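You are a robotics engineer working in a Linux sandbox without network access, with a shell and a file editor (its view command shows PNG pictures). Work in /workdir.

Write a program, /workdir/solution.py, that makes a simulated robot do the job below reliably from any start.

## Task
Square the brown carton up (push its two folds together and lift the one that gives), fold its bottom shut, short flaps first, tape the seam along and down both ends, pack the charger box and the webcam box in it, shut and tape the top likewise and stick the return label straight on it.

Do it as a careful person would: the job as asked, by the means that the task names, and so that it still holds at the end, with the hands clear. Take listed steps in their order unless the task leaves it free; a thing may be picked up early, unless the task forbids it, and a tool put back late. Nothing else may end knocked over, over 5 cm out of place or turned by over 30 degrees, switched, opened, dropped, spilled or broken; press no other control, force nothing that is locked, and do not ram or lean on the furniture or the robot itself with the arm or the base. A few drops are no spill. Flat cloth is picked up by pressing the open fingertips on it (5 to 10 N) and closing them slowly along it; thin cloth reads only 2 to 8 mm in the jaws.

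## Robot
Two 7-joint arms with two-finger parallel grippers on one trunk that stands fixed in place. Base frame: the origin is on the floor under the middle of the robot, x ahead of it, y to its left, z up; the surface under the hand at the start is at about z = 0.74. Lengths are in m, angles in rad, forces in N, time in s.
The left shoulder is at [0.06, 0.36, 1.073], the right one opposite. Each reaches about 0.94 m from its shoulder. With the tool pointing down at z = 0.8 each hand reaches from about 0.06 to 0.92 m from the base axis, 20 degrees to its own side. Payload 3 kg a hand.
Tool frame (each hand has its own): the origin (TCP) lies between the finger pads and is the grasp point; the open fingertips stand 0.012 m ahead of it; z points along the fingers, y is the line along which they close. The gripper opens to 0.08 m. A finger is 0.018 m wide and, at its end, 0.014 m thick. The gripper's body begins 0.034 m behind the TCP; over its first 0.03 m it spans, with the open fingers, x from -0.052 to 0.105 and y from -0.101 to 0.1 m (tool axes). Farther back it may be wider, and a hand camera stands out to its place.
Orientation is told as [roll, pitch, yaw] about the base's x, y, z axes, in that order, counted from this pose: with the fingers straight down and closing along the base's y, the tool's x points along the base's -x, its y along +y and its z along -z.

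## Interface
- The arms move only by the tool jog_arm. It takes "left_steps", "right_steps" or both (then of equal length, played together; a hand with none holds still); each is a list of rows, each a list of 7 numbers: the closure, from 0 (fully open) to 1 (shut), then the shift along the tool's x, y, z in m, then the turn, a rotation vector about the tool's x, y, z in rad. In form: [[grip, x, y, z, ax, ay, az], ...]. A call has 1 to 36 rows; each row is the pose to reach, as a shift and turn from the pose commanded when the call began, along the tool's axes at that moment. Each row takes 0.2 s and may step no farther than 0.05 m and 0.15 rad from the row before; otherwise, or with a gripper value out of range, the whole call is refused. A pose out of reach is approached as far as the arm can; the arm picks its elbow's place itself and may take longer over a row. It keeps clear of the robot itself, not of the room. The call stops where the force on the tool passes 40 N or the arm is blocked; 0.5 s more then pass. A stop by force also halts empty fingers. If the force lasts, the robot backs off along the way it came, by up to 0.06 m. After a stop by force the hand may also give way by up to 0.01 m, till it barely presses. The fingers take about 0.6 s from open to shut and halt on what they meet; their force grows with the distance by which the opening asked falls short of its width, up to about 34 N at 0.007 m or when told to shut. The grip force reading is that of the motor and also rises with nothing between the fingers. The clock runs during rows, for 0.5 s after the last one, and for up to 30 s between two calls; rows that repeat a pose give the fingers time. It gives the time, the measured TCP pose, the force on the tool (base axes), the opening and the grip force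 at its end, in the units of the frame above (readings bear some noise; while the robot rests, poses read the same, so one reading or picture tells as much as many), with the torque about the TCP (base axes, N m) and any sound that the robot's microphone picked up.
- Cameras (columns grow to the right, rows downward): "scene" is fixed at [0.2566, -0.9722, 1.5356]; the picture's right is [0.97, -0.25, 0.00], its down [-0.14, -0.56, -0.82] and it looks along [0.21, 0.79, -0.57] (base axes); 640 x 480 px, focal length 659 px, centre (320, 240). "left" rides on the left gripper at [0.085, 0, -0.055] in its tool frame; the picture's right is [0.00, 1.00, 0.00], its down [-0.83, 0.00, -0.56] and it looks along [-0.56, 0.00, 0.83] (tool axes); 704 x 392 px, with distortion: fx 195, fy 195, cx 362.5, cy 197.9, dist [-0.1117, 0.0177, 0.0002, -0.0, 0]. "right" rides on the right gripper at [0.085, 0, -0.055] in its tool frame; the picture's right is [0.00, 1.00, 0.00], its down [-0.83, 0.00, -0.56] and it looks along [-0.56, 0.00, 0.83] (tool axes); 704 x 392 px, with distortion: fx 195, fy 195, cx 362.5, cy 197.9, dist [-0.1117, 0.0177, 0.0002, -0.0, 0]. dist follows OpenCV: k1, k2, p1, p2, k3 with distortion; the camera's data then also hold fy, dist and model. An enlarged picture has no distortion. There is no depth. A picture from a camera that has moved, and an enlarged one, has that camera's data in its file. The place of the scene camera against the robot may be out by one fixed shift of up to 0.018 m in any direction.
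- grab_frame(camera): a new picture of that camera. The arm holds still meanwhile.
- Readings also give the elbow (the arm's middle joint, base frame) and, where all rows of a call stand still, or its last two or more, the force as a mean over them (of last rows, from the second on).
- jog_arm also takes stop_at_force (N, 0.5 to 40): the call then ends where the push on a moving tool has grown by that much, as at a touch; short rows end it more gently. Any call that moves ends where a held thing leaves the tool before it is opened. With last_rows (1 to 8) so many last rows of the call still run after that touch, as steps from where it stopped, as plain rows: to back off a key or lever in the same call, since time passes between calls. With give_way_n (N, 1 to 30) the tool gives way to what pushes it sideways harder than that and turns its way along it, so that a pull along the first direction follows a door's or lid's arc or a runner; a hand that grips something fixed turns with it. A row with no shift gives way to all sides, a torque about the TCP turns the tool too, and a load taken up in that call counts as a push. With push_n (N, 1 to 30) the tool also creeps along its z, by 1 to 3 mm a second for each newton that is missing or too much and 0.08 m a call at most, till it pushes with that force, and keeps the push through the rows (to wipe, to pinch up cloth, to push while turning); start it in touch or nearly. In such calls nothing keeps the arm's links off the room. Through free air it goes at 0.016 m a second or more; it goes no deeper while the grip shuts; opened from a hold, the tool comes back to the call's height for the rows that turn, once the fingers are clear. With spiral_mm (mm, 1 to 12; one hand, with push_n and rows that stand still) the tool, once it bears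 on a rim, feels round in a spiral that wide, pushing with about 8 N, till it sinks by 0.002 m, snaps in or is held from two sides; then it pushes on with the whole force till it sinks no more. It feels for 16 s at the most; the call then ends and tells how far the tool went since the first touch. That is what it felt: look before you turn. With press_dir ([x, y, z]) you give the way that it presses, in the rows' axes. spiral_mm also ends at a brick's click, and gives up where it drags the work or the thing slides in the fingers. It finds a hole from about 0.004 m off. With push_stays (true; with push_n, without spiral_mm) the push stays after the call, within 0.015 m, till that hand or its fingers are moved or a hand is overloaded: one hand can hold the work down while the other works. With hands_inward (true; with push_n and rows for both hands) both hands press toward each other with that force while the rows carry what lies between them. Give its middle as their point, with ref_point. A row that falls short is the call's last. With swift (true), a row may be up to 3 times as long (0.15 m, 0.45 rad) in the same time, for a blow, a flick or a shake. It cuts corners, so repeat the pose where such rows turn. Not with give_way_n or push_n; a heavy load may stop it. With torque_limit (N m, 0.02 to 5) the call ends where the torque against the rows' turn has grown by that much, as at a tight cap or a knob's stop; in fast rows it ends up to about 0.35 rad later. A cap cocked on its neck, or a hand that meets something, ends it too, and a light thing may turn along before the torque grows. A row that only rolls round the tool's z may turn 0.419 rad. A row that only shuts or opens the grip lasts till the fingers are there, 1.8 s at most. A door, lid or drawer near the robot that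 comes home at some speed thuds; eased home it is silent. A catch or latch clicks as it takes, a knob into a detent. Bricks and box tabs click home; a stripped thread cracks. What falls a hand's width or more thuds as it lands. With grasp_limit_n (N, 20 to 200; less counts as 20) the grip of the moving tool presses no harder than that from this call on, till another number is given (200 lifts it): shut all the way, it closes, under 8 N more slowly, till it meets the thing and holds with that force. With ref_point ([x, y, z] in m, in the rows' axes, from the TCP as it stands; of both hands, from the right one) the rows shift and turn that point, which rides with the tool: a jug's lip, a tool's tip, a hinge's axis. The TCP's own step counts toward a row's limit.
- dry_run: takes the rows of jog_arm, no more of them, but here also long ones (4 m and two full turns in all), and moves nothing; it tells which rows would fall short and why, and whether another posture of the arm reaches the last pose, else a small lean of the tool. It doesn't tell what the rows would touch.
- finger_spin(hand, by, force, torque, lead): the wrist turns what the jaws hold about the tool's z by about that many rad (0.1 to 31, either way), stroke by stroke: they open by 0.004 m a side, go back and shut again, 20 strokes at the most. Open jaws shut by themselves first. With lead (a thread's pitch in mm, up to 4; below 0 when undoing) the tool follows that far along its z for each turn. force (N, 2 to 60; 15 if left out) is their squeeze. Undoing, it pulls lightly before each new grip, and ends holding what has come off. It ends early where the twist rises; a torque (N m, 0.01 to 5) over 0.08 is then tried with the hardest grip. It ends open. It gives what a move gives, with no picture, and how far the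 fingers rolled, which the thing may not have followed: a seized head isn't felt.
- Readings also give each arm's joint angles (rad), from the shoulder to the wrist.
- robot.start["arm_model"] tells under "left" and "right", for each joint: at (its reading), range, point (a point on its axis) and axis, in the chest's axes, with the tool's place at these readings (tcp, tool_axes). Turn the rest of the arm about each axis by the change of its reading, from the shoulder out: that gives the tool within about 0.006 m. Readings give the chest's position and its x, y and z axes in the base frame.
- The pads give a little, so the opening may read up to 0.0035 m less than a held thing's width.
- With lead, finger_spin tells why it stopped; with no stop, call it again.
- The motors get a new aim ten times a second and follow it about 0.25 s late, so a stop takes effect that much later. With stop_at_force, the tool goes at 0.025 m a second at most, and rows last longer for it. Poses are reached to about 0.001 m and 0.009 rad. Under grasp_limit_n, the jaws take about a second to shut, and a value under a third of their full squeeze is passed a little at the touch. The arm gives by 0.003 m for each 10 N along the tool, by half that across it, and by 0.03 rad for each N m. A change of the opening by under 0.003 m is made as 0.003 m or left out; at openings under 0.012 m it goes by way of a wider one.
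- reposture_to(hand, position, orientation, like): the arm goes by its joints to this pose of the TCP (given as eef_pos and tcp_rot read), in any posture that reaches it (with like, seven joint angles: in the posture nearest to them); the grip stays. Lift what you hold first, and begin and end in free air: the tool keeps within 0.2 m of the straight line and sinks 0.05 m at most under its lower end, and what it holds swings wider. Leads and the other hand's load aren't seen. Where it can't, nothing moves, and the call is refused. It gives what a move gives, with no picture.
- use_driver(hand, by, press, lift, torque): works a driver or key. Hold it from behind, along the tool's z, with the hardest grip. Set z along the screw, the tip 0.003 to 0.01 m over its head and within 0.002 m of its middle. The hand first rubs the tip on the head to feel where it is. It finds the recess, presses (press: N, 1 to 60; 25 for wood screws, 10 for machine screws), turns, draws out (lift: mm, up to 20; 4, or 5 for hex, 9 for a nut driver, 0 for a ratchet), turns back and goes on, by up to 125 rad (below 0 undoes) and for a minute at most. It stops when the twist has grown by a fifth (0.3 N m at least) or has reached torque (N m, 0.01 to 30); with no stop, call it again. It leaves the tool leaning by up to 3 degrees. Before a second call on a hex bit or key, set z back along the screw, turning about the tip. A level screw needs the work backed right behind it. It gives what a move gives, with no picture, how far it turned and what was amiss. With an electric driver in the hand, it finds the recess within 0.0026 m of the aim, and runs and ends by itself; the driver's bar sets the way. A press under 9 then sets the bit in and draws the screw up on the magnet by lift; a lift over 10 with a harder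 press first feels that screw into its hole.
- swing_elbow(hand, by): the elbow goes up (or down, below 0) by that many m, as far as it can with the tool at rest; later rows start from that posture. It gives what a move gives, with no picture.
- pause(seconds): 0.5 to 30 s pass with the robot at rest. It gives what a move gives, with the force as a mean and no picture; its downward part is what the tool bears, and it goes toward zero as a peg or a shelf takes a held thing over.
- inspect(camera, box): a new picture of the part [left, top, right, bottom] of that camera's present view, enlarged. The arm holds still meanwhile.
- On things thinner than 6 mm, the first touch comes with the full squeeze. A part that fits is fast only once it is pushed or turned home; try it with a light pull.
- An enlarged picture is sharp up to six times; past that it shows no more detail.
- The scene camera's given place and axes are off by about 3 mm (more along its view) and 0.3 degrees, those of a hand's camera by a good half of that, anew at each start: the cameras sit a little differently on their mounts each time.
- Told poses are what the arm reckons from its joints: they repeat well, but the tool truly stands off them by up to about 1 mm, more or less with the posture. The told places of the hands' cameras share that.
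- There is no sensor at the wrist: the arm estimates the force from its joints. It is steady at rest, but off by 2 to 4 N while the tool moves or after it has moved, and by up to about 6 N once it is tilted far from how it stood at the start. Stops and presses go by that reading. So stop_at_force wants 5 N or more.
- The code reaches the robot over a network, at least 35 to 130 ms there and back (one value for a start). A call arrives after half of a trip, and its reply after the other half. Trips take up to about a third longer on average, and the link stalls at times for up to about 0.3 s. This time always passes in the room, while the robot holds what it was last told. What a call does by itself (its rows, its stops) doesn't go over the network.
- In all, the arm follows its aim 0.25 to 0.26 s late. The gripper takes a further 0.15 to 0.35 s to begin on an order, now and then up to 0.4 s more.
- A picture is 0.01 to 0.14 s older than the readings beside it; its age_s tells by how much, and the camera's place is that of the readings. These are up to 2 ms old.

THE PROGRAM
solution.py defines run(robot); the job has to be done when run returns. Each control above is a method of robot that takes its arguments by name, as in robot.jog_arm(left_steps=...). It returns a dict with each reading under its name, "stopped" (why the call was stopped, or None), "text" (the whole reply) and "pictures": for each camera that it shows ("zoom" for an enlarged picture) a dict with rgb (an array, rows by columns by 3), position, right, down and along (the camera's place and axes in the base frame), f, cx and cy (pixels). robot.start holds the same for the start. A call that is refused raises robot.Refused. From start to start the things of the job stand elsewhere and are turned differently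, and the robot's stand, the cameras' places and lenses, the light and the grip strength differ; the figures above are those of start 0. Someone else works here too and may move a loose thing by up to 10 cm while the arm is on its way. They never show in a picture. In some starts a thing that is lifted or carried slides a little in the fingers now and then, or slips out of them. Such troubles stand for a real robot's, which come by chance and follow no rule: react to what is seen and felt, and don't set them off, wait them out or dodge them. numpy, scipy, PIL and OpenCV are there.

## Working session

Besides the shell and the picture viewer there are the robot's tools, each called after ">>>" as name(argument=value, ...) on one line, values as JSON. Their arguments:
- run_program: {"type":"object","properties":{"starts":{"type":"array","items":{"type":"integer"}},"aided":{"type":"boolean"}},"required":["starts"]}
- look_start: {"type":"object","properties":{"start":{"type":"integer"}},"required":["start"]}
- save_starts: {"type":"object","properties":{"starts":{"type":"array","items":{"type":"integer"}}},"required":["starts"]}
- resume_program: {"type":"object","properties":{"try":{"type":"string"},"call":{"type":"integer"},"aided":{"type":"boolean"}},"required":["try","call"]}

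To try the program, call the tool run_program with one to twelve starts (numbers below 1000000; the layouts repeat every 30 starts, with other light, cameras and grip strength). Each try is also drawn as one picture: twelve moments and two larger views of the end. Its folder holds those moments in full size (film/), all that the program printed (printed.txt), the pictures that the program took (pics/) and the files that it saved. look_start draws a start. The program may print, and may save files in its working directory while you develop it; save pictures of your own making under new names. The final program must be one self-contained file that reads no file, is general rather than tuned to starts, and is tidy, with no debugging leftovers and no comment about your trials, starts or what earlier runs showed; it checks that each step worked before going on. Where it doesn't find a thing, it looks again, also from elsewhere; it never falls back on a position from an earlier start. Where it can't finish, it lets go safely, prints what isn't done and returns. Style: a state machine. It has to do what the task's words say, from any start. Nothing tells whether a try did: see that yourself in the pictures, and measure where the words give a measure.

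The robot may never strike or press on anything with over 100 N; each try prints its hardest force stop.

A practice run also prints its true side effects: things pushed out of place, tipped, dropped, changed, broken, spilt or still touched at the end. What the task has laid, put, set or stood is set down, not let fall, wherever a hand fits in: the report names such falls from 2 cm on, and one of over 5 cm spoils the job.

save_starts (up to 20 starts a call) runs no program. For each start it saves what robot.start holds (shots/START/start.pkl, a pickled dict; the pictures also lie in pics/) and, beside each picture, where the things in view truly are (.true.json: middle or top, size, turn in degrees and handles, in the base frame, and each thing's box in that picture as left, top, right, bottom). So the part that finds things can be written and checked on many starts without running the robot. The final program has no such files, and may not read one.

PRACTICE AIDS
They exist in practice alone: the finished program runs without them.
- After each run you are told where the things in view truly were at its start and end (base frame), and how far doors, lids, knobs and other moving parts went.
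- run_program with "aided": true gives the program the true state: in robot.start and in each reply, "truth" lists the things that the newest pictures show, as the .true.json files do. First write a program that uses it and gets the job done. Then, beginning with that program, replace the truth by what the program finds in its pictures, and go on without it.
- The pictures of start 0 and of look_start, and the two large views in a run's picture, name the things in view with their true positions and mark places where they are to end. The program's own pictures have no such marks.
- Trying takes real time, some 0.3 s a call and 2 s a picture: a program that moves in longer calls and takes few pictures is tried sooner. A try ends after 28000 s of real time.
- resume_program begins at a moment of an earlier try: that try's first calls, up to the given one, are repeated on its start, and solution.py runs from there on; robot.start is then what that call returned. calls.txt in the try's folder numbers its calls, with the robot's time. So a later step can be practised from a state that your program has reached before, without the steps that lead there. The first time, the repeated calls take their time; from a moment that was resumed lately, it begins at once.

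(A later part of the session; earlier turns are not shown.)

>>> run_program(starts=[720013,720016,720020,720021,720022,720024,720025,720028,720009,720003,720012,720029])

```text
start 720013: the program ran to its end; ended at 1111 s after 639 calls; force stops 0; side effects: none; picture: runs/087_start720013/film.png
truly, at the start (base frame, m): brown carton middle [0.47, -0.155, 0.742], turned -90.0 degrees; charger box middle [0.399, 0.029, 0.758], turned 169.0 degrees; brown carton inside top [0.425, -0.155, 0.818], turned -90.0 degrees; webcam box middle [0.556, 0.016, 0.76], turned -90.0 degrees; return label middle [0.65, 0.085, 0.815], turned -90.0 degrees; label feeder middle [0.676, 0.085, 0.777], turned -90.0 degrees; brown carton back top flap middle [0.559, -0.305, 0.751], turned to 0.0 degrees (shut 90.0, open 0.0); brown carton back wall middle [0.47, -0.305, 0.751], turned to 178.0 degrees (shut 90.0, open 0.0); carton leaflet middle [0.759, -0.23, 0.882], turned -90.0 degrees; brown carton front top flap middle [0.559, -0.155, 0.742], turned to 0.0 degrees (shut 90.0, open 0.0); brown carton back bottom flap middle [0.381, -0.305, 0.751], turned to 0.0 degrees (shut 90.0, open 0.0); brown carton left top flap middle [0.555, -0.12, 0.748], turned to 0.0 degrees (shut 90.0, open 0.0); brown carton left wall middle [0.47, -0.12, 0.748], turned to 2.0 degrees (shut 90.0, open 0.0); brown carton front bottom flap middle [0.381, -0.155, 0.742], turned to 0.0 degrees (shut 90.0, open 0.0); brown carton left bottom flap middle [0.385, -0.12, 0.748], turned to 0.0 degrees (shut 90.0, open 0.0); red tape gun middle [0.504, -0.526, 0.769], turned 2.0 degrees
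truly, at the end (base frame, m): brown carton middle [0.467, -0.215, 0.792], turned -101.0 degrees; return label middle [0.417, -0.21, 0.845], turned 169.0 degrees; brown carton right top flap middle [0.375, -0.276, 0.837], turned to 92.5 degrees (shut 90.0, open 0.0); brown carton right wall middle [0.369, -0.313, 0.792], turned to 87.5 degrees (shut 90.0, open 0.0); brown carton front top flap middle [0.429, -0.208, 0.843], turned to 90.3 degrees (shut 90.0, open 0.0); red tape gun middle [0.499, -0.523, 0.769], turned 4.0 degrees; brown carton back top flap middle [0.352, -0.199, 0.843], turned to 90.1 degrees (shut 90.0, open 0.0)
truly, parts that move: brown carton back top flap turns from 90 (shut) to 0 (open) degrees: 0 at the start, -87.3 to 90.3 on the way, 90.1 at the end; brown carton back wall turns from 90 (shut) to 0 (open) degrees: 178 at the start, 45.3 to 178 on the way, 92.5 at the end; brown carton front top flap turns from 90 (shut) to 0 (open) degrees: 0 at the start, -87.5 to 90.3 on the way, 90.3 at the end; brown carton back bottom flap turns from 90 (shut) to 0 (open) degrees: 0 at the start, -1.5 to 90.5 on the way, 90 at the end; brown carton left top flap turns from 90 (shut) to 0 (open) degrees: 0 at the start, 0 to 144.4 on the way, 90 at the end; brown carton left wall turns from 90 (shut) to 0 (open) degrees: 2 at the start, 2 to 134.7 on the way, 87.5 at the end; brown carton front bottom flap turns from 90 (shut) to 0 (open) degrees: 0 at the start, -1.4 to 90.3 on the way, 90 at the end; brown carton left bottom flap turns from 90 (shut) to 0 (open) degrees: 0 at the start, -0.2 to 146.1 on the way, 89.7 at the end
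Done.
end 639 check_label 1040s

start 720016: the program ran to its end; ended at 1094 s after 616 calls; force stops 0; side effects: none; picture: runs/087_start720016/film.png
truly, at the start (base frame, m): brown carton middle [0.47, -0.055, 0.742], turned -90.0 degrees; charger box middle [0.385, 0.165, 0.758], turned -86.0 degrees; brown carton inside top [0.425, -0.055, 0.818], turned -90.0 degrees; webcam box middle [0.491, 0.202, 0.76], turned 108.0 degrees; return label middle [0.65, 0.185, 0.815], turned -90.0 degrees; carton leaflet middle [0.759, -0.13, 0.882], turned -90.0 degrees; brown carton back top flap middle [0.559, -0.205, 0.751], turned to 0.0 degrees (shut 90.0, open 0.0); label feeder middle [0.676, 0.185, 0.777], turned -90.0 degrees; brown carton front top flap middle [0.559, -0.055, 0.742], turned to 0.0 degrees (shut 90.0, open 0.0); brown carton left top flap middle [0.555, -0.02, 0.748], turned to 0.0 degrees (shut 90.0, open 0.0); brown carton back wall middle [0.47, -0.205, 0.751], turned to 178.0 degrees (shut 90.0, open 0.0); brown carton left wall middle [0.47, -0.02, 0.748], turned to 2.0 degrees (shut 90.0, open 0.0); brown carton back bottom flap middle [0.381, -0.205, 0.751], turned to 0.0 degrees (shut 90.0, open 0.0); red tape gun middle [0.504, -0.426, 0.769], turned 2.0 degrees; brown carton front bottom flap middle [0.381, -0.055, 0.742], turned to 0.0 degrees (shut 90.0, open 0.0); brown carton left bottom flap middle [0.385, -0.02, 0.748], turned to 0.0 degrees (shut 90.0, open 0.0)
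truly, at the end (base frame, m): brown carton middle [0.5, -0.217, 0.792], turned -99.0 degrees; return label middle [0.456, -0.213, 0.845], turned 169.0 degrees; brown carton right top flap middle [0.41, -0.281, 0.837], turned to 92.7 degrees (shut 90.0, open 0.0); brown carton right wall middle [0.405, -0.319, 0.792], turned to 87.6 degrees (shut 90.0, open 0.0); brown carton back top flap middle [0.385, -0.205, 0.843], turned to 90.2 degrees (shut 90.0, open 0.0); brown carton front top flap middle [0.462, -0.211, 0.843], turned to 90.3 degrees (shut 90.0, open 0.0); red tape gun middle [0.505, -0.424, 0.769], turned 4.0 degrees
truly, parts that move: brown carton back top flap turns from 90 (shut) to 0 (open) degrees: 0 at the start, -87.7 to 90.3 on the way, 90.2 at the end; brown carton front top flap turns from 90 (shut) to 0 (open) degrees: 0 at the start, -88.4 to 90.3 on the way, 90.3 at the end; brown carton left top flap turns from 90 (shut) to 0 (open) degrees: 0 at the start, -0.3 to 145.5 on the way, 90 at the end; brown carton back wall turns from 90 (shut) to 0 (open) degrees: 178 at the start, 46.3 to 178 on the way, 92.4 at the end; brown carton left wall turns from 90 (shut) to 0 (open) degrees: 2 at the start, 2 to 133.7 on the way, 87.6 at the end; brown carton back bottom flap turns from 90 (shut) to 0 (open) degrees: 0 at the start, -1.8 to 90.5 on the way, 90 at the end; brown carton front bottom flap turns from 90 (shut) to 0 (open) degrees: 0 at the start, -1.4 to 90.4 on the way, 90 at the end; brown carton left bottom flap turns from 90 (shut) to 0 (open) degrees: 0 at the start, 0 to 146.9 on the way, 89.7 at the end
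Done.
end 616 check_label 1099s

start 720020: the program ran to its end; ended at 1140 s after 637 calls; force stops 0; side effects: none; picture: runs/087_start720020/film.png
truly, at the start (base frame, m): brown carton middle [0.388, -0.088, 0.742], turned -79.0 degrees; charger box middle [0.37, 0.134, 0.758], turned 10.0 degrees; brown carton inside top [0.344, -0.097, 0.818], turned -79.0 degrees; webcam box middle [0.526, 0.147, 0.76], turned -106.0 degrees; return label middle [0.664, 0.119, 0.815], turned -80.0 degrees; carton leaflet middle [0.709, -0.18, 0.882], turned -90.0 degrees; label feeder middle [0.689, 0.123, 0.777], turned -80.0 degrees; brown carton right top flap middle [0.508, -0.253, 0.744], turned to -0.0 degrees (shut 90.0, open 0.0); brown carton back top flap middle [0.505, -0.218, 0.751], turned to 0.0 degrees (shut 90.0, open 0.0); red tape gun middle [0.453, -0.462, 0.769], turned -9.0 degrees; brown carton right wall middle [0.424, -0.27, 0.744], turned to 2.0 degrees (shut 90.0, open 0.0); brown carton back wall middle [0.417, -0.235, 0.751], turned to 178.0 degrees (shut 90.0, open 0.0); brown carton right bottom flap middle [0.341, -0.286, 0.744], turned to -0.0 degrees (shut 90.0, open 0.0); brown carton back bottom flap middle [0.33, -0.252, 0.751], turned to 0.0 degrees (shut 90.0, open 0.0); brown carton left top flap middle [0.465, -0.037, 0.748], turned to 0.0 degrees (shut 90.0, open 0.0); brown carton front top flap middle [0.475, -0.071, 0.742], turned to 0.0 degrees (shut 90.0, open 0.0)
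truly, at the end (base frame, m): brown carton middle [0.472, -0.252, 0.792], turned -109.0 degrees; return label middle [0.425, -0.244, 0.846], turned 161.0 degrees; brown carton right top flap middle [0.373, -0.299, 0.837], turned to 93.6 degrees (shut 90.0, open 0.0); brown carton front top flap middle [0.436, -0.239, 0.844], turned to 88.4 degrees (shut 90.0, open 0.0); brown carton right wall middle [0.362, -0.336, 0.792], turned to 87.5 degrees (shut 90.0, open 0.0); red tape gun middle [0.452, -0.461, 0.769], turned -7.0 degrees; brown carton back top flap middle [0.361, -0.22, 0.843], turned to 89.7 degrees (shut 90.0, open 0.0)
truly, parts that move: brown carton right top flap turns from 90 (shut) to 0 (open) degrees: -0 at the start, -0.2 to 154.2 on the way, 93.6 at the end; brown carton back top flap turns from 90 (shut) to 0 (open) degrees: 0 at the start, -92.3 to 90.4 on the way, 89.7 at the end; brown carton right wall turns from 90 (shut) to 0 (open) degrees: 2 at the start, 2 to 133.5 on the way, 87.5 at the end; brown carton back wall turns from 90 (shut) to 0 (open) degrees: 178 at the start, 46.5 to 178 on the way, 92.5 at the end; brown carton right bottom flap turns from 90 (shut) to 0 (open) degrees: -0 at the start, -0.4 to 159.5 on the way, 93.7 at the end; brown carton back bottom flap turns from 90 (shut) to 0 (open) degrees: 0 at the start, -2.1 to 90.5 on the way, 90 at the end; brown carton left top flap turns from 90 (shut) to 0 (open) degrees: 0 at the start, 0 to 147.5 on the way, 89.7 at the end; brown carton front top flap turns from 90 (shut) to 0 (open) degrees: 0 at the start, -87.2 to 90.3 on the way, 88.4 at the end
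Done.
end 637 check_label 1065s

start 720021: the program ran to its end; ended at 1123 s after 629 calls; force stops 0; side effects: none; picture: runs/087_start720021/film.png
truly, at the start (base frame, m): brown carton middle [0.526, -0.121, 0.742], turned -108.0 degrees; charger box middle [0.474, 0.13, 0.758], turned 64.0 degrees; brown carton inside top [0.483, -0.107, 0.818], turned -108.0 degrees; webcam box middle [0.606, 0.099, 0.76], turned 172.0 degrees; return label middle [0.747, 0.12, 0.815], turned -82.0 degrees; brown carton back top flap middle [0.565, -0.291, 0.751], turned to 0.0 degrees (shut 90.0, open 0.0); brown carton right top flap middle [0.551, -0.323, 0.744], turned to -0.0 degrees (shut 90.0, open 0.0); carton leaflet middle [0.811, -0.187, 0.882], turned -91.0 degrees; brown carton back wall middle [0.48, -0.264, 0.751], turned to 178.0 degrees (shut 90.0, open 0.0); brown carton right wall middle [0.47, -0.297, 0.744], turned to 2.0 degrees (shut 90.0, open 0.0); red tape gun middle [0.539, -0.466, 0.769], turned -2.0 degrees; brown carton front top flap middle [0.611, -0.148, 0.742], turned to 0.0 degrees (shut 90.0, open 0.0); brown carton left top flap middle [0.618, -0.113, 0.748], turned to 0.0 degrees (shut 90.0, open 0.0); brown carton back bottom flap middle [0.396, -0.237, 0.751], turned to 0.0 degrees (shut 90.0, open 0.0); brown carton right bottom flap middle [0.389, -0.271, 0.744], turned to -0.0 degrees (shut 90.0, open 0.0); brown carton left wall middle [0.537, -0.088, 0.748], turned to 2.0 degrees (shut 90.0, open 0.0)
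truly, at the end (base frame, m): brown carton middle [0.531, -0.28, 0.792], turned -108.0 degrees; return label middle [0.482, -0.274, 0.845], turned 161.0 degrees; brown carton right top flap middle [0.433, -0.329, 0.837], turned to 92.6 degrees (shut 90.0, open 0.0); brown carton right wall middle [0.422, -0.366, 0.792], turned to 87.6 degrees (shut 90.0, open 0.0); brown carton back top flap middle [0.419, -0.25, 0.843], turned to 90.1 degrees (shut 90.0, open 0.0); brown carton front top flap middle [0.495, -0.268, 0.843], turned to 90.3 degrees (shut 90.0, open 0.0); red tape gun middle [0.539, -0.481, 0.769], turned 0.0 degrees; brown carton left top flap middle [0.481, -0.189, 0.839], turned to 90.0 degrees (shut 90.0, open 0.0); brown carton back wall middle [0.383, -0.238, 0.792], turned to 92.4 degrees (shut 90.0, open 0.0)
truly, parts that move: brown carton back top flap turns from 90 (shut) to 0 (open) degrees: 0 at the start, -87.5 to 90.3 on the way, 90.1 at the end; brown carton right top flap turns from 90 (shut) to 0 (open) degrees: -0 at the start, -0.2 to 152.6 on the way, 92.6 at the end; brown carton back wall turns from 90 (shut) to 0 (open) degrees: 178 at the start, 45.2 to 178 on the way, 92.4 at the end; brown carton right wall turns from 90 (shut) to 0 (open) degrees: 2 at the start, 2 to 134.8 on the way, 87.6 at the end; brown carton front top flap turns from 90 (shut) to 0 (open) degrees: 0 at the start, -87.8 to 90.3 on the way, 90.3 at the end; brown carton left top flap turns from 90 (shut) to 0 (open) degrees: 0 at the start, -0.1 to 146.5 on the way, 90 at the end; brown carton back bottom flap turns from 90 (shut) to 0 (open) degrees: 0 at the start, -2.1 to 90.5 on the way, 90 at the end; brown carton right bottom flap turns from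 90 (shut) to 0 (open) degrees: -0 at the start, -0 to 160.6 on the way, 94.3 at the end
Done.
end 629 check_label 1057s

start 720022: the program ran to its end; ended at 1197 s after 658 calls; force stops 0; side effects: none; picture: runs/087_start720022/film.png
truly, at the start (base frame, m): brown carton middle [0.457, -0.123, 0.742], turned -84.0 degrees; charger box middle [0.402, 0.109, 0.758], turned 91.0 degrees; brown carton inside top [0.413, -0.128, 0.818], turned -84.0 degrees; webcam box middle [0.529, 0.135, 0.76], turned 156.0 degrees; return label middle [0.646, 0.116, 0.815], turned -94.0 degrees; label feeder middle [0.672, 0.114, 0.777], turned -94.0 degrees; carton leaflet middle [0.759, -0.18, 0.882], turned -90.0 degrees; brown carton back top flap middle [0.56, -0.264, 0.751], turned to 0.0 degrees (shut 90.0, open 0.0); brown carton back wall middle [0.472, -0.273, 0.751], turned to 178.0 degrees (shut 90.0, open 0.0); red tape gun middle [0.498, -0.464, 0.769], turned -6.0 degrees; brown carton front top flap middle [0.546, -0.115, 0.742], turned to 0.0 degrees (shut 90.0, open 0.0); brown carton back bottom flap middle [0.384, -0.281, 0.751], turned to 0.0 degrees (shut 90.0, open 0.0); brown carton left top flap middle [0.538, -0.08, 0.748], turned to 0.0 degrees (shut 90.0, open 0.0); brown carton left wall middle [0.454, -0.088, 0.748], turned to 2.0 degrees (shut 90.0, open 0.0); brown carton front bottom flap middle [0.369, -0.132, 0.742], turned to 0.0 degrees (shut 90.0, open 0.0); brown carton left bottom flap middle [0.369, -0.097, 0.748], turned to 0.0 degrees (shut 90.0, open 0.0)
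truly, at the end (base frame, m): return label middle [0.462, -0.236, 0.845], turned 161.0 degrees; brown carton right top flap middle [0.414, -0.293, 0.837], turned to 93.1 degrees (shut 90.0, open 0.0); brown carton right wall middle [0.403, -0.33, 0.792], turned to 87.5 degrees (shut 90.0, open 0.0); brown carton front top flap middle [0.475, -0.232, 0.843], turned to 90.3 degrees (shut 90.0, open 0.0); brown carton back top flap middle [0.4, -0.215, 0.843], turned to 90.1 degrees (shut 90.0, open 0.0); red tape gun middle [0.494, -0.461, 0.769], turned -3.0 degrees
truly, parts that move: brown carton back top flap turns from 90 (shut) to 0 (open) degrees: 0 at the start, -88 to 90.3 on the way, 90.1 at the end; brown carton back wall turns from 90 (shut) to 0 (open) degrees: 178 at the start, 45 to 178 on the way, 92.5 at the end; brown carton front top flap turns from 90 (shut) to 0 (open) degrees: 0 at the start, -87.3 to 90.3 on the way, 90.3 at the end; brown carton back bottom flap turns from 90 (shut) to 0 (open) degrees: 0 at the start, -1.3 to 90.4 on the way, 90 at the end; brown carton left top flap turns from 90 (shut) to 0 (open) degrees: 0 at the start, -0.1 to 144.1 on the way, 90 at the end; brown carton left wall turns from 90 (shut) to 0 (open) degrees: 2 at the start, 2 to 135 on the way, 87.5 at the end; brown carton front bottom flap turns from 90 (shut) to 0 (open) degrees: 0 at the start, -1.3 to 90.3 on the way, 90 at the end; brown carton left bottom flap turns from 90 (shut) to 0 (open) degrees: 0 at the start, 0 to 147.6 on the way, 89.7 at the end
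Done.
end 658 check_label 1148s

start 720024: the program ran to its end; ended at 1198 s after 652 calls; force stops 0; side effects: none; picture: runs/087_start720024/film.png
truly, at the start (base frame, m): brown carton middle [0.42, -0.053, 0.742], turned -101.0 degrees; charger box middle [0.324, 0.163, 0.758], turned -86.0 degrees; brown carton inside top [0.376, -0.045, 0.818], turned -101.0 degrees; webcam box middle [0.54, 0.144, 0.76], turned -39.0 degrees; return label middle [0.647, 0.185, 0.815], turned -86.0 degrees; label feeder middle [0.673, 0.187, 0.777], turned -86.0 degrees; carton leaflet middle [0.71, -0.119, 0.882], turned -91.0 degrees; brown carton back top flap middle [0.479, -0.217, 0.751], turned to 0.0 degrees (shut 90.0, open 0.0); brown carton back wall middle [0.392, -0.2, 0.751], turned to 178.0 degrees (shut 90.0, open 0.0); brown carton front top flap middle [0.507, -0.069, 0.742], turned to 0.0 degrees (shut 90.0, open 0.0); brown carton left top flap middle [0.51, -0.034, 0.748], turned to 0.0 degrees (shut 90.0, open 0.0); brown carton left wall middle [0.426, -0.018, 0.748], turned to 2.0 degrees (shut 90.0, open 0.0); brown carton back bottom flap middle [0.305, -0.184, 0.751], turned to 0.0 degrees (shut 90.0, open 0.0); red tape gun middle [0.45, -0.408, 0.769], turned -9.0 degrees; brown carton front bottom flap middle [0.333, -0.036, 0.742], turned to 0.0 degrees (shut 90.0, open 0.0); brown carton left bottom flap middle [0.343, -0.003, 0.748], turned to 0.0 degrees (shut 90.0, open 0.0)
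truly, at the end (base frame, m): return label middle [0.427, -0.214, 0.845], turned 170.0 degrees; brown carton right top flap middle [0.384, -0.279, 0.838], turned to 91.2 degrees (shut 90.0, open 0.0); brown carton right wall middle [0.379, -0.317, 0.792], turned to 87.6 degrees (shut 90.0, open 0.0); red tape gun middle [0.455, -0.424, 0.769], turned -7.0 degrees; brown carton front top flap middle [0.437, -0.21, 0.843], turned to 90.3 degrees (shut 90.0, open 0.0); brown carton back top flap middle [0.36, -0.203, 0.843], turned to 90.2 degrees (shut 90.0, open 0.0)
truly, parts that move: brown carton back top flap turns from 90 (shut) to 0 (open) degrees: 0 at the start, -88 to 90.3 on the way, 90.2 at the end; brown carton back wall turns from 90 (shut) to 0 (open) degrees: 178 at the start, 46.5 to 178 on the way, 92.4 at the end; brown carton front top flap turns from 90 (shut) to 0 (open) degrees: 0 at the start, -88.1 to 90.3 on the way, 90.3 at the end; brown carton left top flap turns from 90 (shut) to 0 (open) degrees: 0 at the start, -0.3 to 148.1 on the way, 90 at the end; brown carton left wall turns from 90 (shut) to 0 (open) degrees: 2 at the start, 2 to 133.5 on the way, 87.6 at the end; brown carton back bottom flap turns from 90 (shut) to 0 (open) degrees: 0 at the start, -2.2 to 90.5 on the way, 90 at the end; brown carton front bottom flap turns from 90 (shut) to 0 (open) degrees: 0 at the start, -1.4 to 90.4 on the way, 90 at the end; brown carton left bottom flap turns from 90 (shut) to 0 (open) degrees: 0 at the start, -0.2 to 150.8 on the way, 89.7 at the end
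Done.
end 652 check_label 1120s

start 720025: the program ran to its end; ended at 1194 s after 692 calls; force stops 3, the hardest at 40 N; side effects: none; picture: runs/087_start720025/film.png
truly, at the start (base frame, m): brown carton middle [0.37, -0.183, 0.742], turned -82.0 degrees; charger box middle [0.311, 0.069, 0.758], turned 120.0 degrees; brown carton inside top [0.325, -0.189, 0.818], turned -82.0 degrees; webcam box middle [0.489, 0.053, 0.76], turned 167.0 degrees; return label middle [0.649, 0.082, 0.815], turned -91.0 degrees; label feeder middle [0.675, 0.081, 0.777], turned -91.0 degrees; brown carton back top flap middle [0.478, -0.319, 0.751], turned to 0.0 degrees (shut 90.0, open 0.0); brown carton back wall middle [0.39, -0.331, 0.751], turned to 178.0 degrees (shut 90.0, open 0.0); brown carton right top flap middle [0.479, -0.354, 0.744], turned to -0.0 degrees (shut 90.0, open 0.0); brown carton right wall middle [0.395, -0.366, 0.744], turned to 2.0 degrees (shut 90.0, open 0.0); carton leaflet middle [0.675, -0.225, 0.882], turned -95.0 degrees; brown carton front top flap middle [0.458, -0.171, 0.742], turned to 0.0 degrees (shut 90.0, open 0.0); brown carton left top flap middle [0.449, -0.136, 0.748], turned to 0.0 degrees (shut 90.0, open 0.0); brown carton back bottom flap middle [0.302, -0.343, 0.751], turned to 0.0 degrees (shut 90.0, open 0.0); brown carton left wall middle [0.365, -0.148, 0.748], turned to 2.0 degrees (shut 90.0, open 0.0); brown carton right bottom flap middle [0.311, -0.377, 0.744], turned to -0.0 degrees (shut 90.0, open 0.0)
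truly, at the end (base frame, m): brown carton middle [0.422, -0.178, 0.792], turned -100.0 degrees; return label middle [0.372, -0.175, 0.845], turned 170.0 degrees; brown carton right top flap middle [0.331, -0.241, 0.837], turned to 92.9 degrees (shut 90.0, open 0.0); red tape gun middle [0.465, -0.535, 0.769], turned 2.0 degrees; brown carton right wall middle [0.326, -0.279, 0.792], turned to 87.4 degrees (shut 90.0, open 0.0); brown carton front top flap middle [0.384, -0.172, 0.843], turned to 90.3 degrees (shut 90.0, open 0.0)
truly, parts that move: brown carton back top flap turns from 90 (shut) to 0 (open) degrees: 0 at the start, -88 to 90.3 on the way, 90.1 at the end; brown carton back wall turns from 90 (shut) to 0 (open) degrees: 178 at the start, 47.2 to 178 on the way, 92.6 at the end; brown carton right top flap turns from 90 (shut) to 0 (open) degrees: -0 at the start, -0 to 153.2 on the way, 92.9 at the end; brown carton right wall turns from 90 (shut) to 0 (open) degrees: 2 at the start, 2 to 132.8 on the way, 87.4 at the end; brown carton front top flap turns from 90 (shut) to 0 (open) degrees: 0 at the start, -87.7 to 90.3 on the way, 90.3 at the end; brown carton left top flap turns from 90 (shut) to 0 (open) degrees: 0 at the start, -0.2 to 146.5 on the way, 90 at the end; brown carton back bottom flap turns from 90 (shut) to 0 (open) degrees: 0 at the start, -1.9 to 90.5 on the way, 90 at the end; brown carton left wall turns from 90 (shut) to 0 (open) degrees: 2 at the start, 2 to 132.8 on the way, 87.4 at the end
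349 STOP stopped in row 6 (left hand): the force on the tool passed its limit a
free_box: a move was stopped: stopped in row 6 (left hand): the force on the tool passed its limit at 40 N (the readings are from after the stop); the commanded pose is now the measured one
@ 349 350 STOP stopped in row 1 (left hand): the force on the tool passed its limit a
351 STOP stopped in row 1 (left hand): the force on the tool passed its limit a
take_box: a move was stopped: stopped in row 5 (left hand): the force on the tool changed by as much as was asked; the commanded pose now lies on the row's line, as far along as the tool got
@ 404 check_box: the webcam box is not in the carton
@ 412 Done.
end 692 check_label 1053s

start 720028: the program ran to its end; ended at 1114 s after 630 calls; force stops 0; side effects: none; picture: runs/087_start720028/film.png
truly, at the start (base frame, m): brown carton middle [0.424, -0.115, 0.742], turned -89.0 degrees; charger box middle [0.321, 0.091, 0.758], turned -172.0 degrees; brown carton inside top [0.379, -0.116, 0.818], turned -89.0 degrees; webcam box middle [0.45, 0.134, 0.76], turned 104.0 degrees; return label middle [0.58, 0.119, 0.815], turned -99.0 degrees; brown carton back top flap middle [0.516, -0.263, 0.751], turned to 0.0 degrees (shut 90.0, open 0.0); brown carton right top flap middle [0.513, -0.298, 0.744], turned to -0.0 degrees (shut 90.0, open 0.0); brown carton back wall middle [0.427, -0.265, 0.751], turned to 178.0 degrees (shut 90.0, open 0.0); label feeder middle [0.606, 0.115, 0.777], turned -99.0 degrees; carton leaflet middle [0.709, -0.18, 0.882], turned -90.0 degrees; brown carton right wall middle [0.428, -0.3, 0.744], turned to 2.0 degrees (shut 90.0, open 0.0); brown carton front top flap middle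 [0.513, -0.113, 0.742], turned to 0.0 degrees (shut 90.0, open 0.0); brown carton back bottom flap middle [0.339, -0.267, 0.751], turned to 0.0 degrees (shut 90.0, open 0.0); brown carton right bottom flap middle [0.343, -0.302, 0.744], turned to -0.0 degrees (shut 90.0, open 0.0); brown carton left top flap middle [0.508, -0.078, 0.748], turned to 0.0 degrees (shut 90.0, open 0.0); brown carton left wall middle [0.423, -0.08, 0.748], turned to 2.0 degrees (shut 90.0, open 0.0)
truly, at the end (base frame, m): brown carton middle [0.464, -0.246, 0.792], turned -108.0 degrees; return label middle [0.421, -0.236, 0.845], turned 161.0 degrees; brown carton right top flap middle [0.365, -0.295, 0.838], turned to 91.7 degrees (shut 90.0, open 0.0); brown carton front top flap middle [0.427, -0.234, 0.843], turned to 90.3 degrees (shut 90.0, open 0.0); brown carton right wall middle [0.355, -0.331, 0.792], turned to 87.4 degrees (shut 90.0, open 0.0); red tape gun middle [0.443, -0.475, 0.769], turned 0.0 degrees; brown carton back top flap middle [0.352, -0.216, 0.843], turned to 90.1 degrees (shut 90.0, open 0.0)
truly, parts that move: brown carton back top flap turns from 90 (shut) to 0 (open) degrees: 0 at the start, -87.9 to 90.3 on the way, 90.1 at the end; brown carton right top flap turns from 90 (shut) to 0 (open) degrees: -0 at the start, -0.4 to 152 on the way, 91.7 at the end; brown carton back wall turns from 90 (shut) to 0 (open) degrees: 178 at the start, 45.1 to 178 on the way, 92.6 at the end; brown carton right wall turns from 90 (shut) to 0 (open) degrees: 2 at the start, 2 to 134.9 on the way, 87.4 at the end; brown carton front top flap turns from 90 (shut) to 0 (open) degrees: 0 at the start, -87.7 to 90.3 on the way, 90.3 at the end; brown carton back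 bottom flap turns from 90 (shut) to 0 (open) degrees: 0 at the start, -2 to 90.5 on the way, 90 at the end; brown carton right bottom flap turns from 90 (shut) to 0 (open) degrees: -0 at the start, -0.5 to 157.9 on the way, 92.7 at the end; brown carton left top flap turns from 90 (shut) to 0 (open) degrees: 0 at the start, -0.1 to 147.1 on the way, 90 at the end
Done.
end 629 check_label 987s

start 720009: the program ran to its end; ended at 492 s after 301 calls; force stops 0; side effects: none; picture: runs/087_start720009/film.png
truly, at the start (base frame, m): brown carton middle [0.444, -0.065, 0.742], turned -96.0 degrees; charger box middle [0.355, 0.162, 0.758], turned -101.0 degrees; brown carton inside top [0.4, -0.06, 0.818], turned -96.0 degrees; webcam box middle [0.478, 0.191, 0.76], turned 60.0 degrees; return label middle [0.6, 0.185, 0.815], turned -90.0 degrees; brown carton back top flap middle [0.517, -0.223, 0.751], turned to 0.0 degrees (shut 90.0, open 0.0); brown carton back wall middle [0.428, -0.214, 0.751], turned to 178.0 degrees (shut 90.0, open 0.0); carton leaflet middle [0.709, -0.13, 0.882], turned -90.0 degrees; brown carton front top flap middle [0.532, -0.074, 0.742], turned to 0.0 degrees (shut 90.0, open 0.0); brown carton left top flap middle [0.532, -0.039, 0.748], turned to 0.0 degrees (shut 90.0, open 0.0); brown carton left wall middle [0.448, -0.03, 0.748], turned to 2.0 degrees (shut 90.0, open 0.0); brown carton back bottom flap middle [0.34, -0.205, 0.751], turned to 0.0 degrees (shut 90.0, open 0.0); label feeder middle [0.626, 0.185, 0.777], turned -90.0 degrees; brown carton front bottom flap middle [0.356, -0.056, 0.742], turned to 0.0 degrees (shut 90.0, open 0.0); brown carton left bottom flap middle [0.363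, -0.021, 0.748], turned to 0.0 degrees (shut 90.0, open 0.0); red tape gun middle [0.454, -0.426, 0.769], turned 2.0 degrees
truly, at the end (base frame, m): brown carton middle [0.326, -0.116, 0.866], turned -110.0 degrees; charger box middle [0.355, 0.162, 0.758], turned -101.0 degrees; brown carton inside top [0.398, -0.142, 0.911], turned -110.0 degrees; webcam box middle [0.478, 0.191, 0.76], turned 60.0 degrees; return label middle [0.6, 0.185, 0.815], turned -90.0 degrees; brown carton right bottom flap middle [0.373, -0.215, 0.909], turned to 96.5 degrees (shut 90.0, open 0.0); brown carton right wall middle [0.359, -0.25, 0.866], turned to 87.4 degrees (shut 90.0, open 0.0); brown carton back bottom flap middle [0.44, -0.164, 0.94], turned to 53.1 degrees (shut 90.0, open 0.0); red tape gun middle [0.451, -0.415, 0.769], turned 16.0 degrees; brown carton front bottom flap middle [0.355, -0.126, 0.94], turned to 53.0 degrees (shut 90.0, open 0.0); brown carton back wall middle [0.468, -0.174, 0.866], turned to 92.6 degrees (shut 90.0, open 0.0); brown carton right top flap middle [0.359, -0.25, 0.782], turned to 0.0 degrees (shut 90.0, open 0.0)
truly, parts that move: brown carton back top flap turns from 90 (shut) to 0 (open) degrees: 0 at the start, -0.3 to 1.5 on the way, 1.5 at the end; brown carton back wall turns from 90 (shut) to 0 (open) degrees: 178 at the start, 46.3 to 178 on the way, 92.6 at the end; brown carton front top flap turns from 90 (shut) to 0 (open) degrees: 0 at the start, 0 to 0.9 on the way, 0.3 at the end; brown carton left top flap turns from 90 (shut) to 0 (open) degrees: 0 at the start, 0 to 0 on the way, 0 at the end; brown carton left wall turns from 90 (shut) to 0 (open) degrees: 2 at the start, 2 to 133.7 on the way, 87.4 at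 the end; brown carton back bottom flap turns from 90 (shut) to 0 (open) degrees: 0 at the start, -1.5 to 90.5 on the way, 53.1 at the end; brown carton front bottom flap turns from 90 (shut) to 0 (open) degrees: 0 at the start, -1.2 to 90.4 on the way, 53 at the end; brown carton left bottom flap turns from 90 (shut) to 0 (open) degrees: 0 at the start, -0.1 to 146.8 on the way, 89.2 at the end
take_gun: the tape gun slid in the fingers
@ 189 take_gun: the tape gun slid in the fingers
@ 208 take_gun: the tape gun slid in the fingers
@ 231 take_gun: the tape gun slid in the fingers
@ 253 take_gun: the tape gun slid in the fingers
@ 276 take_gun: the tape gun slid in the fingers
@ 294 Not done: tape the bottom, pack the charger box, pack the webcam box, fold the top, tape the top, put the tape gun back, stick the label
end 301 take_gun 340s

start 720003: the program ran to its end; ended at 1160 s after 648 calls; force stops 0; side effects: none; picture: runs/087_start720003/film.png
truly, at the start (base frame, m): brown carton middle [0.512, -0.016, 0.742], turned -101.0 degrees; charger box middle [0.372, 0.227, 0.758], turned 146.0 degrees; brown carton inside top [0.469, -0.007, 0.818], turned -101.0 degrees; webcam box middle [0.534, 0.265, 0.76], turned -33.0 degrees; return label middle [0.65, 0.235, 0.815], turned -90.0 degrees; label feeder middle [0.676, 0.235, 0.777], turned -90.0 degrees; brown carton front bottom flap middle [0.425, 0.002, 0.742], turned to 0.0 degrees (shut 90.0, open 0.0); brown carton left bottom flap middle [0.436, 0.035, 0.748], turned to 0.0 degrees (shut 90.0, open 0.0); brown carton back bottom flap middle [0.396, -0.145, 0.751], turned to 0.0 degrees (shut 90.0, open 0.0); brown carton left wall middle [0.519, 0.019, 0.748],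 turned to 2.0 degrees (shut 90.0, open 0.0); brown carton back wall middle [0.483, -0.163, 0.751], turned to 178.0 degrees (shut 90.0, open 0.0); brown carton right bottom flap middle [0.393, -0.18, 0.744], turned to -0.0 degrees (shut 90.0, open 0.0); brown carton right wall middle [0.476, -0.197, 0.744], turned to 2.0 degrees (shut 90.0, open 0.0); brown carton left top flap middle [0.603, 0.002, 0.748], turned to 0.0 degrees (shut 90.0, open 0.0); brown carton front top flap middle [0.599, -0.033, 0.742], turned to 0.0 degrees (shut 90.0, open 0.0); brown carton back top flap middle [0.57, -0.18, 0.751], turned to 0.0 degrees (shut 90.0, open 0.0)
truly, at the end (base frame, m): brown carton middle [0.499, -0.198, 0.792], turned -99.0 degrees; return label middle [0.455, -0.195, 0.845], turned 170.0 degrees; brown carton right top flap middle [0.41, -0.262, 0.838], turned to 92.2 degrees (shut 90.0, open 0.0); brown carton right wall middle [0.405, -0.3, 0.792], turned to 87.4 degrees (shut 90.0, open 0.0); red tape gun middle [0.502, -0.411, 0.769], turned 3.0 degrees; brown carton back top flap middle [0.384, -0.186, 0.843], turned to 90.2 degrees (shut 90.0, open 0.0); brown carton front top flap middle [0.462, -0.192, 0.843], turned to 90.3 degrees (shut 90.0, open 0.0)
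truly, parts that move: brown carton front bottom flap turns from 90 (shut) to 0 (open) degrees: 0 at the start, -1.4 to 90.4 on the way, 90 at the end; brown carton left bottom flap turns from 90 (shut) to 0 (open) degrees: 0 at the start, 0 to 145.5 on the way, 89.7 at the end; brown carton back bottom flap turns from 90 (shut) to 0 (open) degrees: 0 at the start, -2 to 90.5 on the way, 90 at the end; brown carton left wall turns from 90 (shut) to 0 (open) degrees: 2 at the start, 2 to 135 on the way, 87.4 at the end; brown carton back wall turns from 90 (shut) to 0 (open) degrees: 178 at the start, 45 to 178 on the way, 92.6 at the end; brown carton right bottom flap turns from 90 (shut) to 0 (open) degrees: -0 at the start, -0.1 to 161 on the way, 94.6 at the end; brown carton right wall turns from 90 (shut) to 0 (open) degrees: 2 at the start, 2 to 135 on the way, 87.4 at the end; brown carton left top flap turns from 90 (shut) to 0 (open) degrees: 0 at the start, -0.2 to 146.3 on the way, 90 at the end
Done.
end 648 check_label 1173s

start 720012: the program ran to its end; ended at 1166 s after 654 calls; force stops 0; side effects: none; picture: runs/087_start720012/film.png
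truly, at the start (base frame, m): brown carton middle [0.508, -0.163, 0.742], turned -97.0 degrees; charger box middle [0.385, 0.124, 0.758], turned -172.0 degrees; brown carton inside top [0.464, -0.157, 0.818], turned -97.0 degrees; webcam box middle [0.436, 0.017, 0.76], turned 145.0 degrees; return label middle [0.56, 0.076, 0.815], turned -78.0 degrees; brown carton back wall middle [0.489, -0.312, 0.751], turned to 178.0 degrees (shut 90.0, open 0.0); brown carton back top flap middle [0.577, -0.323, 0.751], turned to 0.0 degrees (shut 90.0, open 0.0); brown carton right wall middle [0.485, -0.347, 0.744], turned to 2.0 degrees (shut 90.0, open 0.0); label feeder middle [0.586, 0.081, 0.777], turned -78.0 degrees; brown carton back bottom flap middle [0.401, -0.301, 0.751], turned to 0.0 degrees (shut 90.0, open 0.0); brown carton right bottom flap middle [0.401, -0.336, 0.744], turned to -0.0 degrees (shut 90.0, open 0.0); red tape gun middle [0.481, -0.5, 0.769], turned 0.0 degrees; carton leaflet middle [0.759, -0.285, 0.882], turned -90.0 degrees; brown carton front top flap middle [0.596, -0.174, 0.742], turned to 0.0 degrees (shut 90.0, open 0.0); brown carton left wall middle [0.513, -0.128, 0.748], turned to 2.0 degrees (shut 90.0, open 0.0); brown carton front bottom flap middle [0.42, -0.152, 0.742], turned to 0.0 degrees (shut 90.0, open 0.0)
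truly, at the end (base frame, m): brown carton middle [0.457, -0.21, 0.792], turned -99.0 degrees; return label middle [0.408, -0.209, 0.845], turned 170.0 degrees; brown carton right top flap middle [0.367, -0.273, 0.838], turned to 91.5 degrees (shut 90.0, open 0.0); brown carton right wall middle [0.363, -0.311, 0.792], turned to 87.5 degrees (shut 90.0, open 0.0); red tape gun middle [0.481, -0.5, 0.769], turned 1.0 degrees; brown carton front top flap middle [0.419, -0.204, 0.843], turned to 90.3 degrees (shut 90.0, open 0.0); brown carton back top flap middle [0.342, -0.198, 0.843], turned to 90.2 degrees (shut 90.0, open 0.0)
truly, parts that move: brown carton back wall turns from 90 (shut) to 0 (open) degrees: 178 at the start, 45.4 to 178 on the way, 92.5 at the end; brown carton back top flap turns from 90 (shut) to 0 (open) degrees: 0 at the start, -87.2 to 90.3 on the way, 90.2 at the end; brown carton right wall turns from 90 (shut) to 0 (open) degrees: 2 at the start, 2 to 134.6 on the way, 87.5 at the end; brown carton back bottom flap turns from 90 (shut) to 0 (open) degrees: 0 at the start, -2.4 to 90.5 on the way, 90 at the end; brown carton right bottom flap turns from 90 (shut) to 0 (open) degrees: -0 at the start, -0 to 158.3 on the way, 92.9 at the end; brown carton front top flap turns from 90 (shut) to 0 (open) degrees: 0 at the start, -87.8 to 90.3 on the way, 90.3 at the end; brown carton left wall turns from 90 (shut) to 0 (open) degrees: 2 at the start, 2 to 134.6 on the way, 87.5 at the end; brown carton front bottom flap turns from 90 (shut) to 0 (open) degrees: 0 at the start, -1.5 to 90.4 on the way, 90 at the end
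Done.
end 654 check_label 1088s

start 720029: the program ran to its end; ended at 1085 s after 614 calls; force stops 0; side effects: none; picture: runs/087_start720029/film.png
truly, at the start (base frame, m): brown carton middle [0.42, -0.105, 0.742], turned -90.0 degrees; charger box middle [0.335, 0.115, 0.758], turned -86.0 degrees; brown carton inside top [0.375, -0.105, 0.818], turned -90.0 degrees; webcam box middle [0.468, 0.131, 0.76], turned -57.0 degrees; return label middle [0.6, 0.135, 0.815], turned -90.0 degrees; carton leaflet middle [0.709, -0.18, 0.882], turned -90.0 degrees; label feeder middle [0.626, 0.135, 0.777], turned -90.0 degrees; brown carton back top flap middle [0.509, -0.255, 0.751], turned to 0.0 degrees (shut 90.0, open 0.0); brown carton right top flap middle [0.505, -0.29, 0.744], turned to -0.0 degrees (shut 90.0, open 0.0); brown carton back wall middle [0.42, -0.255, 0.751], turned to 178.0 degrees (shut 90.0, open 0.0); brown carton front top flap middle [0.509, -0.105, 0.742], turned to 0.0 degrees (shut 90.0, open 0.0); brown carton right wall middle [0.42, -0.29, 0.744], turned to 2.0 degrees (shut 90.0, open 0.0); brown carton left top flap middle [0.505, -0.07, 0.748], turned to 0.0 degrees (shut 90.0, open 0.0); brown carton left wall middle [0.42, -0.07, 0.748], turned to 2.0 degrees (shut 90.0, open 0.0); brown carton back bottom flap middle [0.331, -0.255, 0.751], turned to 0.0 degrees (shut 90.0, open 0.0); brown carton right bottom flap middle [0.335, -0.29, 0.744], turned to -0.0 degrees (shut 90.0, open 0.0)
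truly, at the end (base frame, m): brown carton middle [0.467, -0.168, 0.792], turned -100.0 degrees; return label middle [0.422, -0.168, 0.845], turned 171.0 degrees; red tape gun middle [0.455, -0.475, 0.769], turned 4.0 degrees; brown carton right top flap middle [0.377, -0.23, 0.838], turned to 92.0 degrees (shut 90.0, open 0.0); brown carton right wall middle [0.372, -0.268, 0.792], turned to 87.5 degrees (shut 90.0, open 0.0)
truly, parts that move: brown carton back top flap turns from 90 (shut) to 0 (open) degrees: 0 at the start, -87.8 to 90.3 on the way, 90.1 at the end; brown carton right top flap turns from 90 (shut) to 0 (open) degrees: -0 at the start, -0.2 to 151.7 on the way, 92 at the end; brown carton back wall turns from 90 (shut) to 0 (open) degrees: 178 at the start, 46 to 178 on the way, 92.5 at the end; brown carton front top flap turns from 90 (shut) to 0 (open) degrees: 0 at the start, -88 to 90.3 on the way, 90.3 at the end; brown carton right wall turns from 90 (shut) to 0 (open) degrees: 2 at the start, 2 to 134 on the way, 87.5 at the end; brown carton left top flap turns from 90 (shut) to 0 (open) degrees: 0 at the start, -0.1 to 148 on the way, 90 at the end; brown carton left wall turns from 90 (shut) to 0 (open) degrees: 2 at the start, 2 to 134 on the way, 87.5 at the end; brown carton back bottom flap turns from 90 (shut) to 0 (open) degrees: 0 at the start, -2.9 to 90.5 on the way, 90 at the end
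Done.
end 614 check_label 1085s
```

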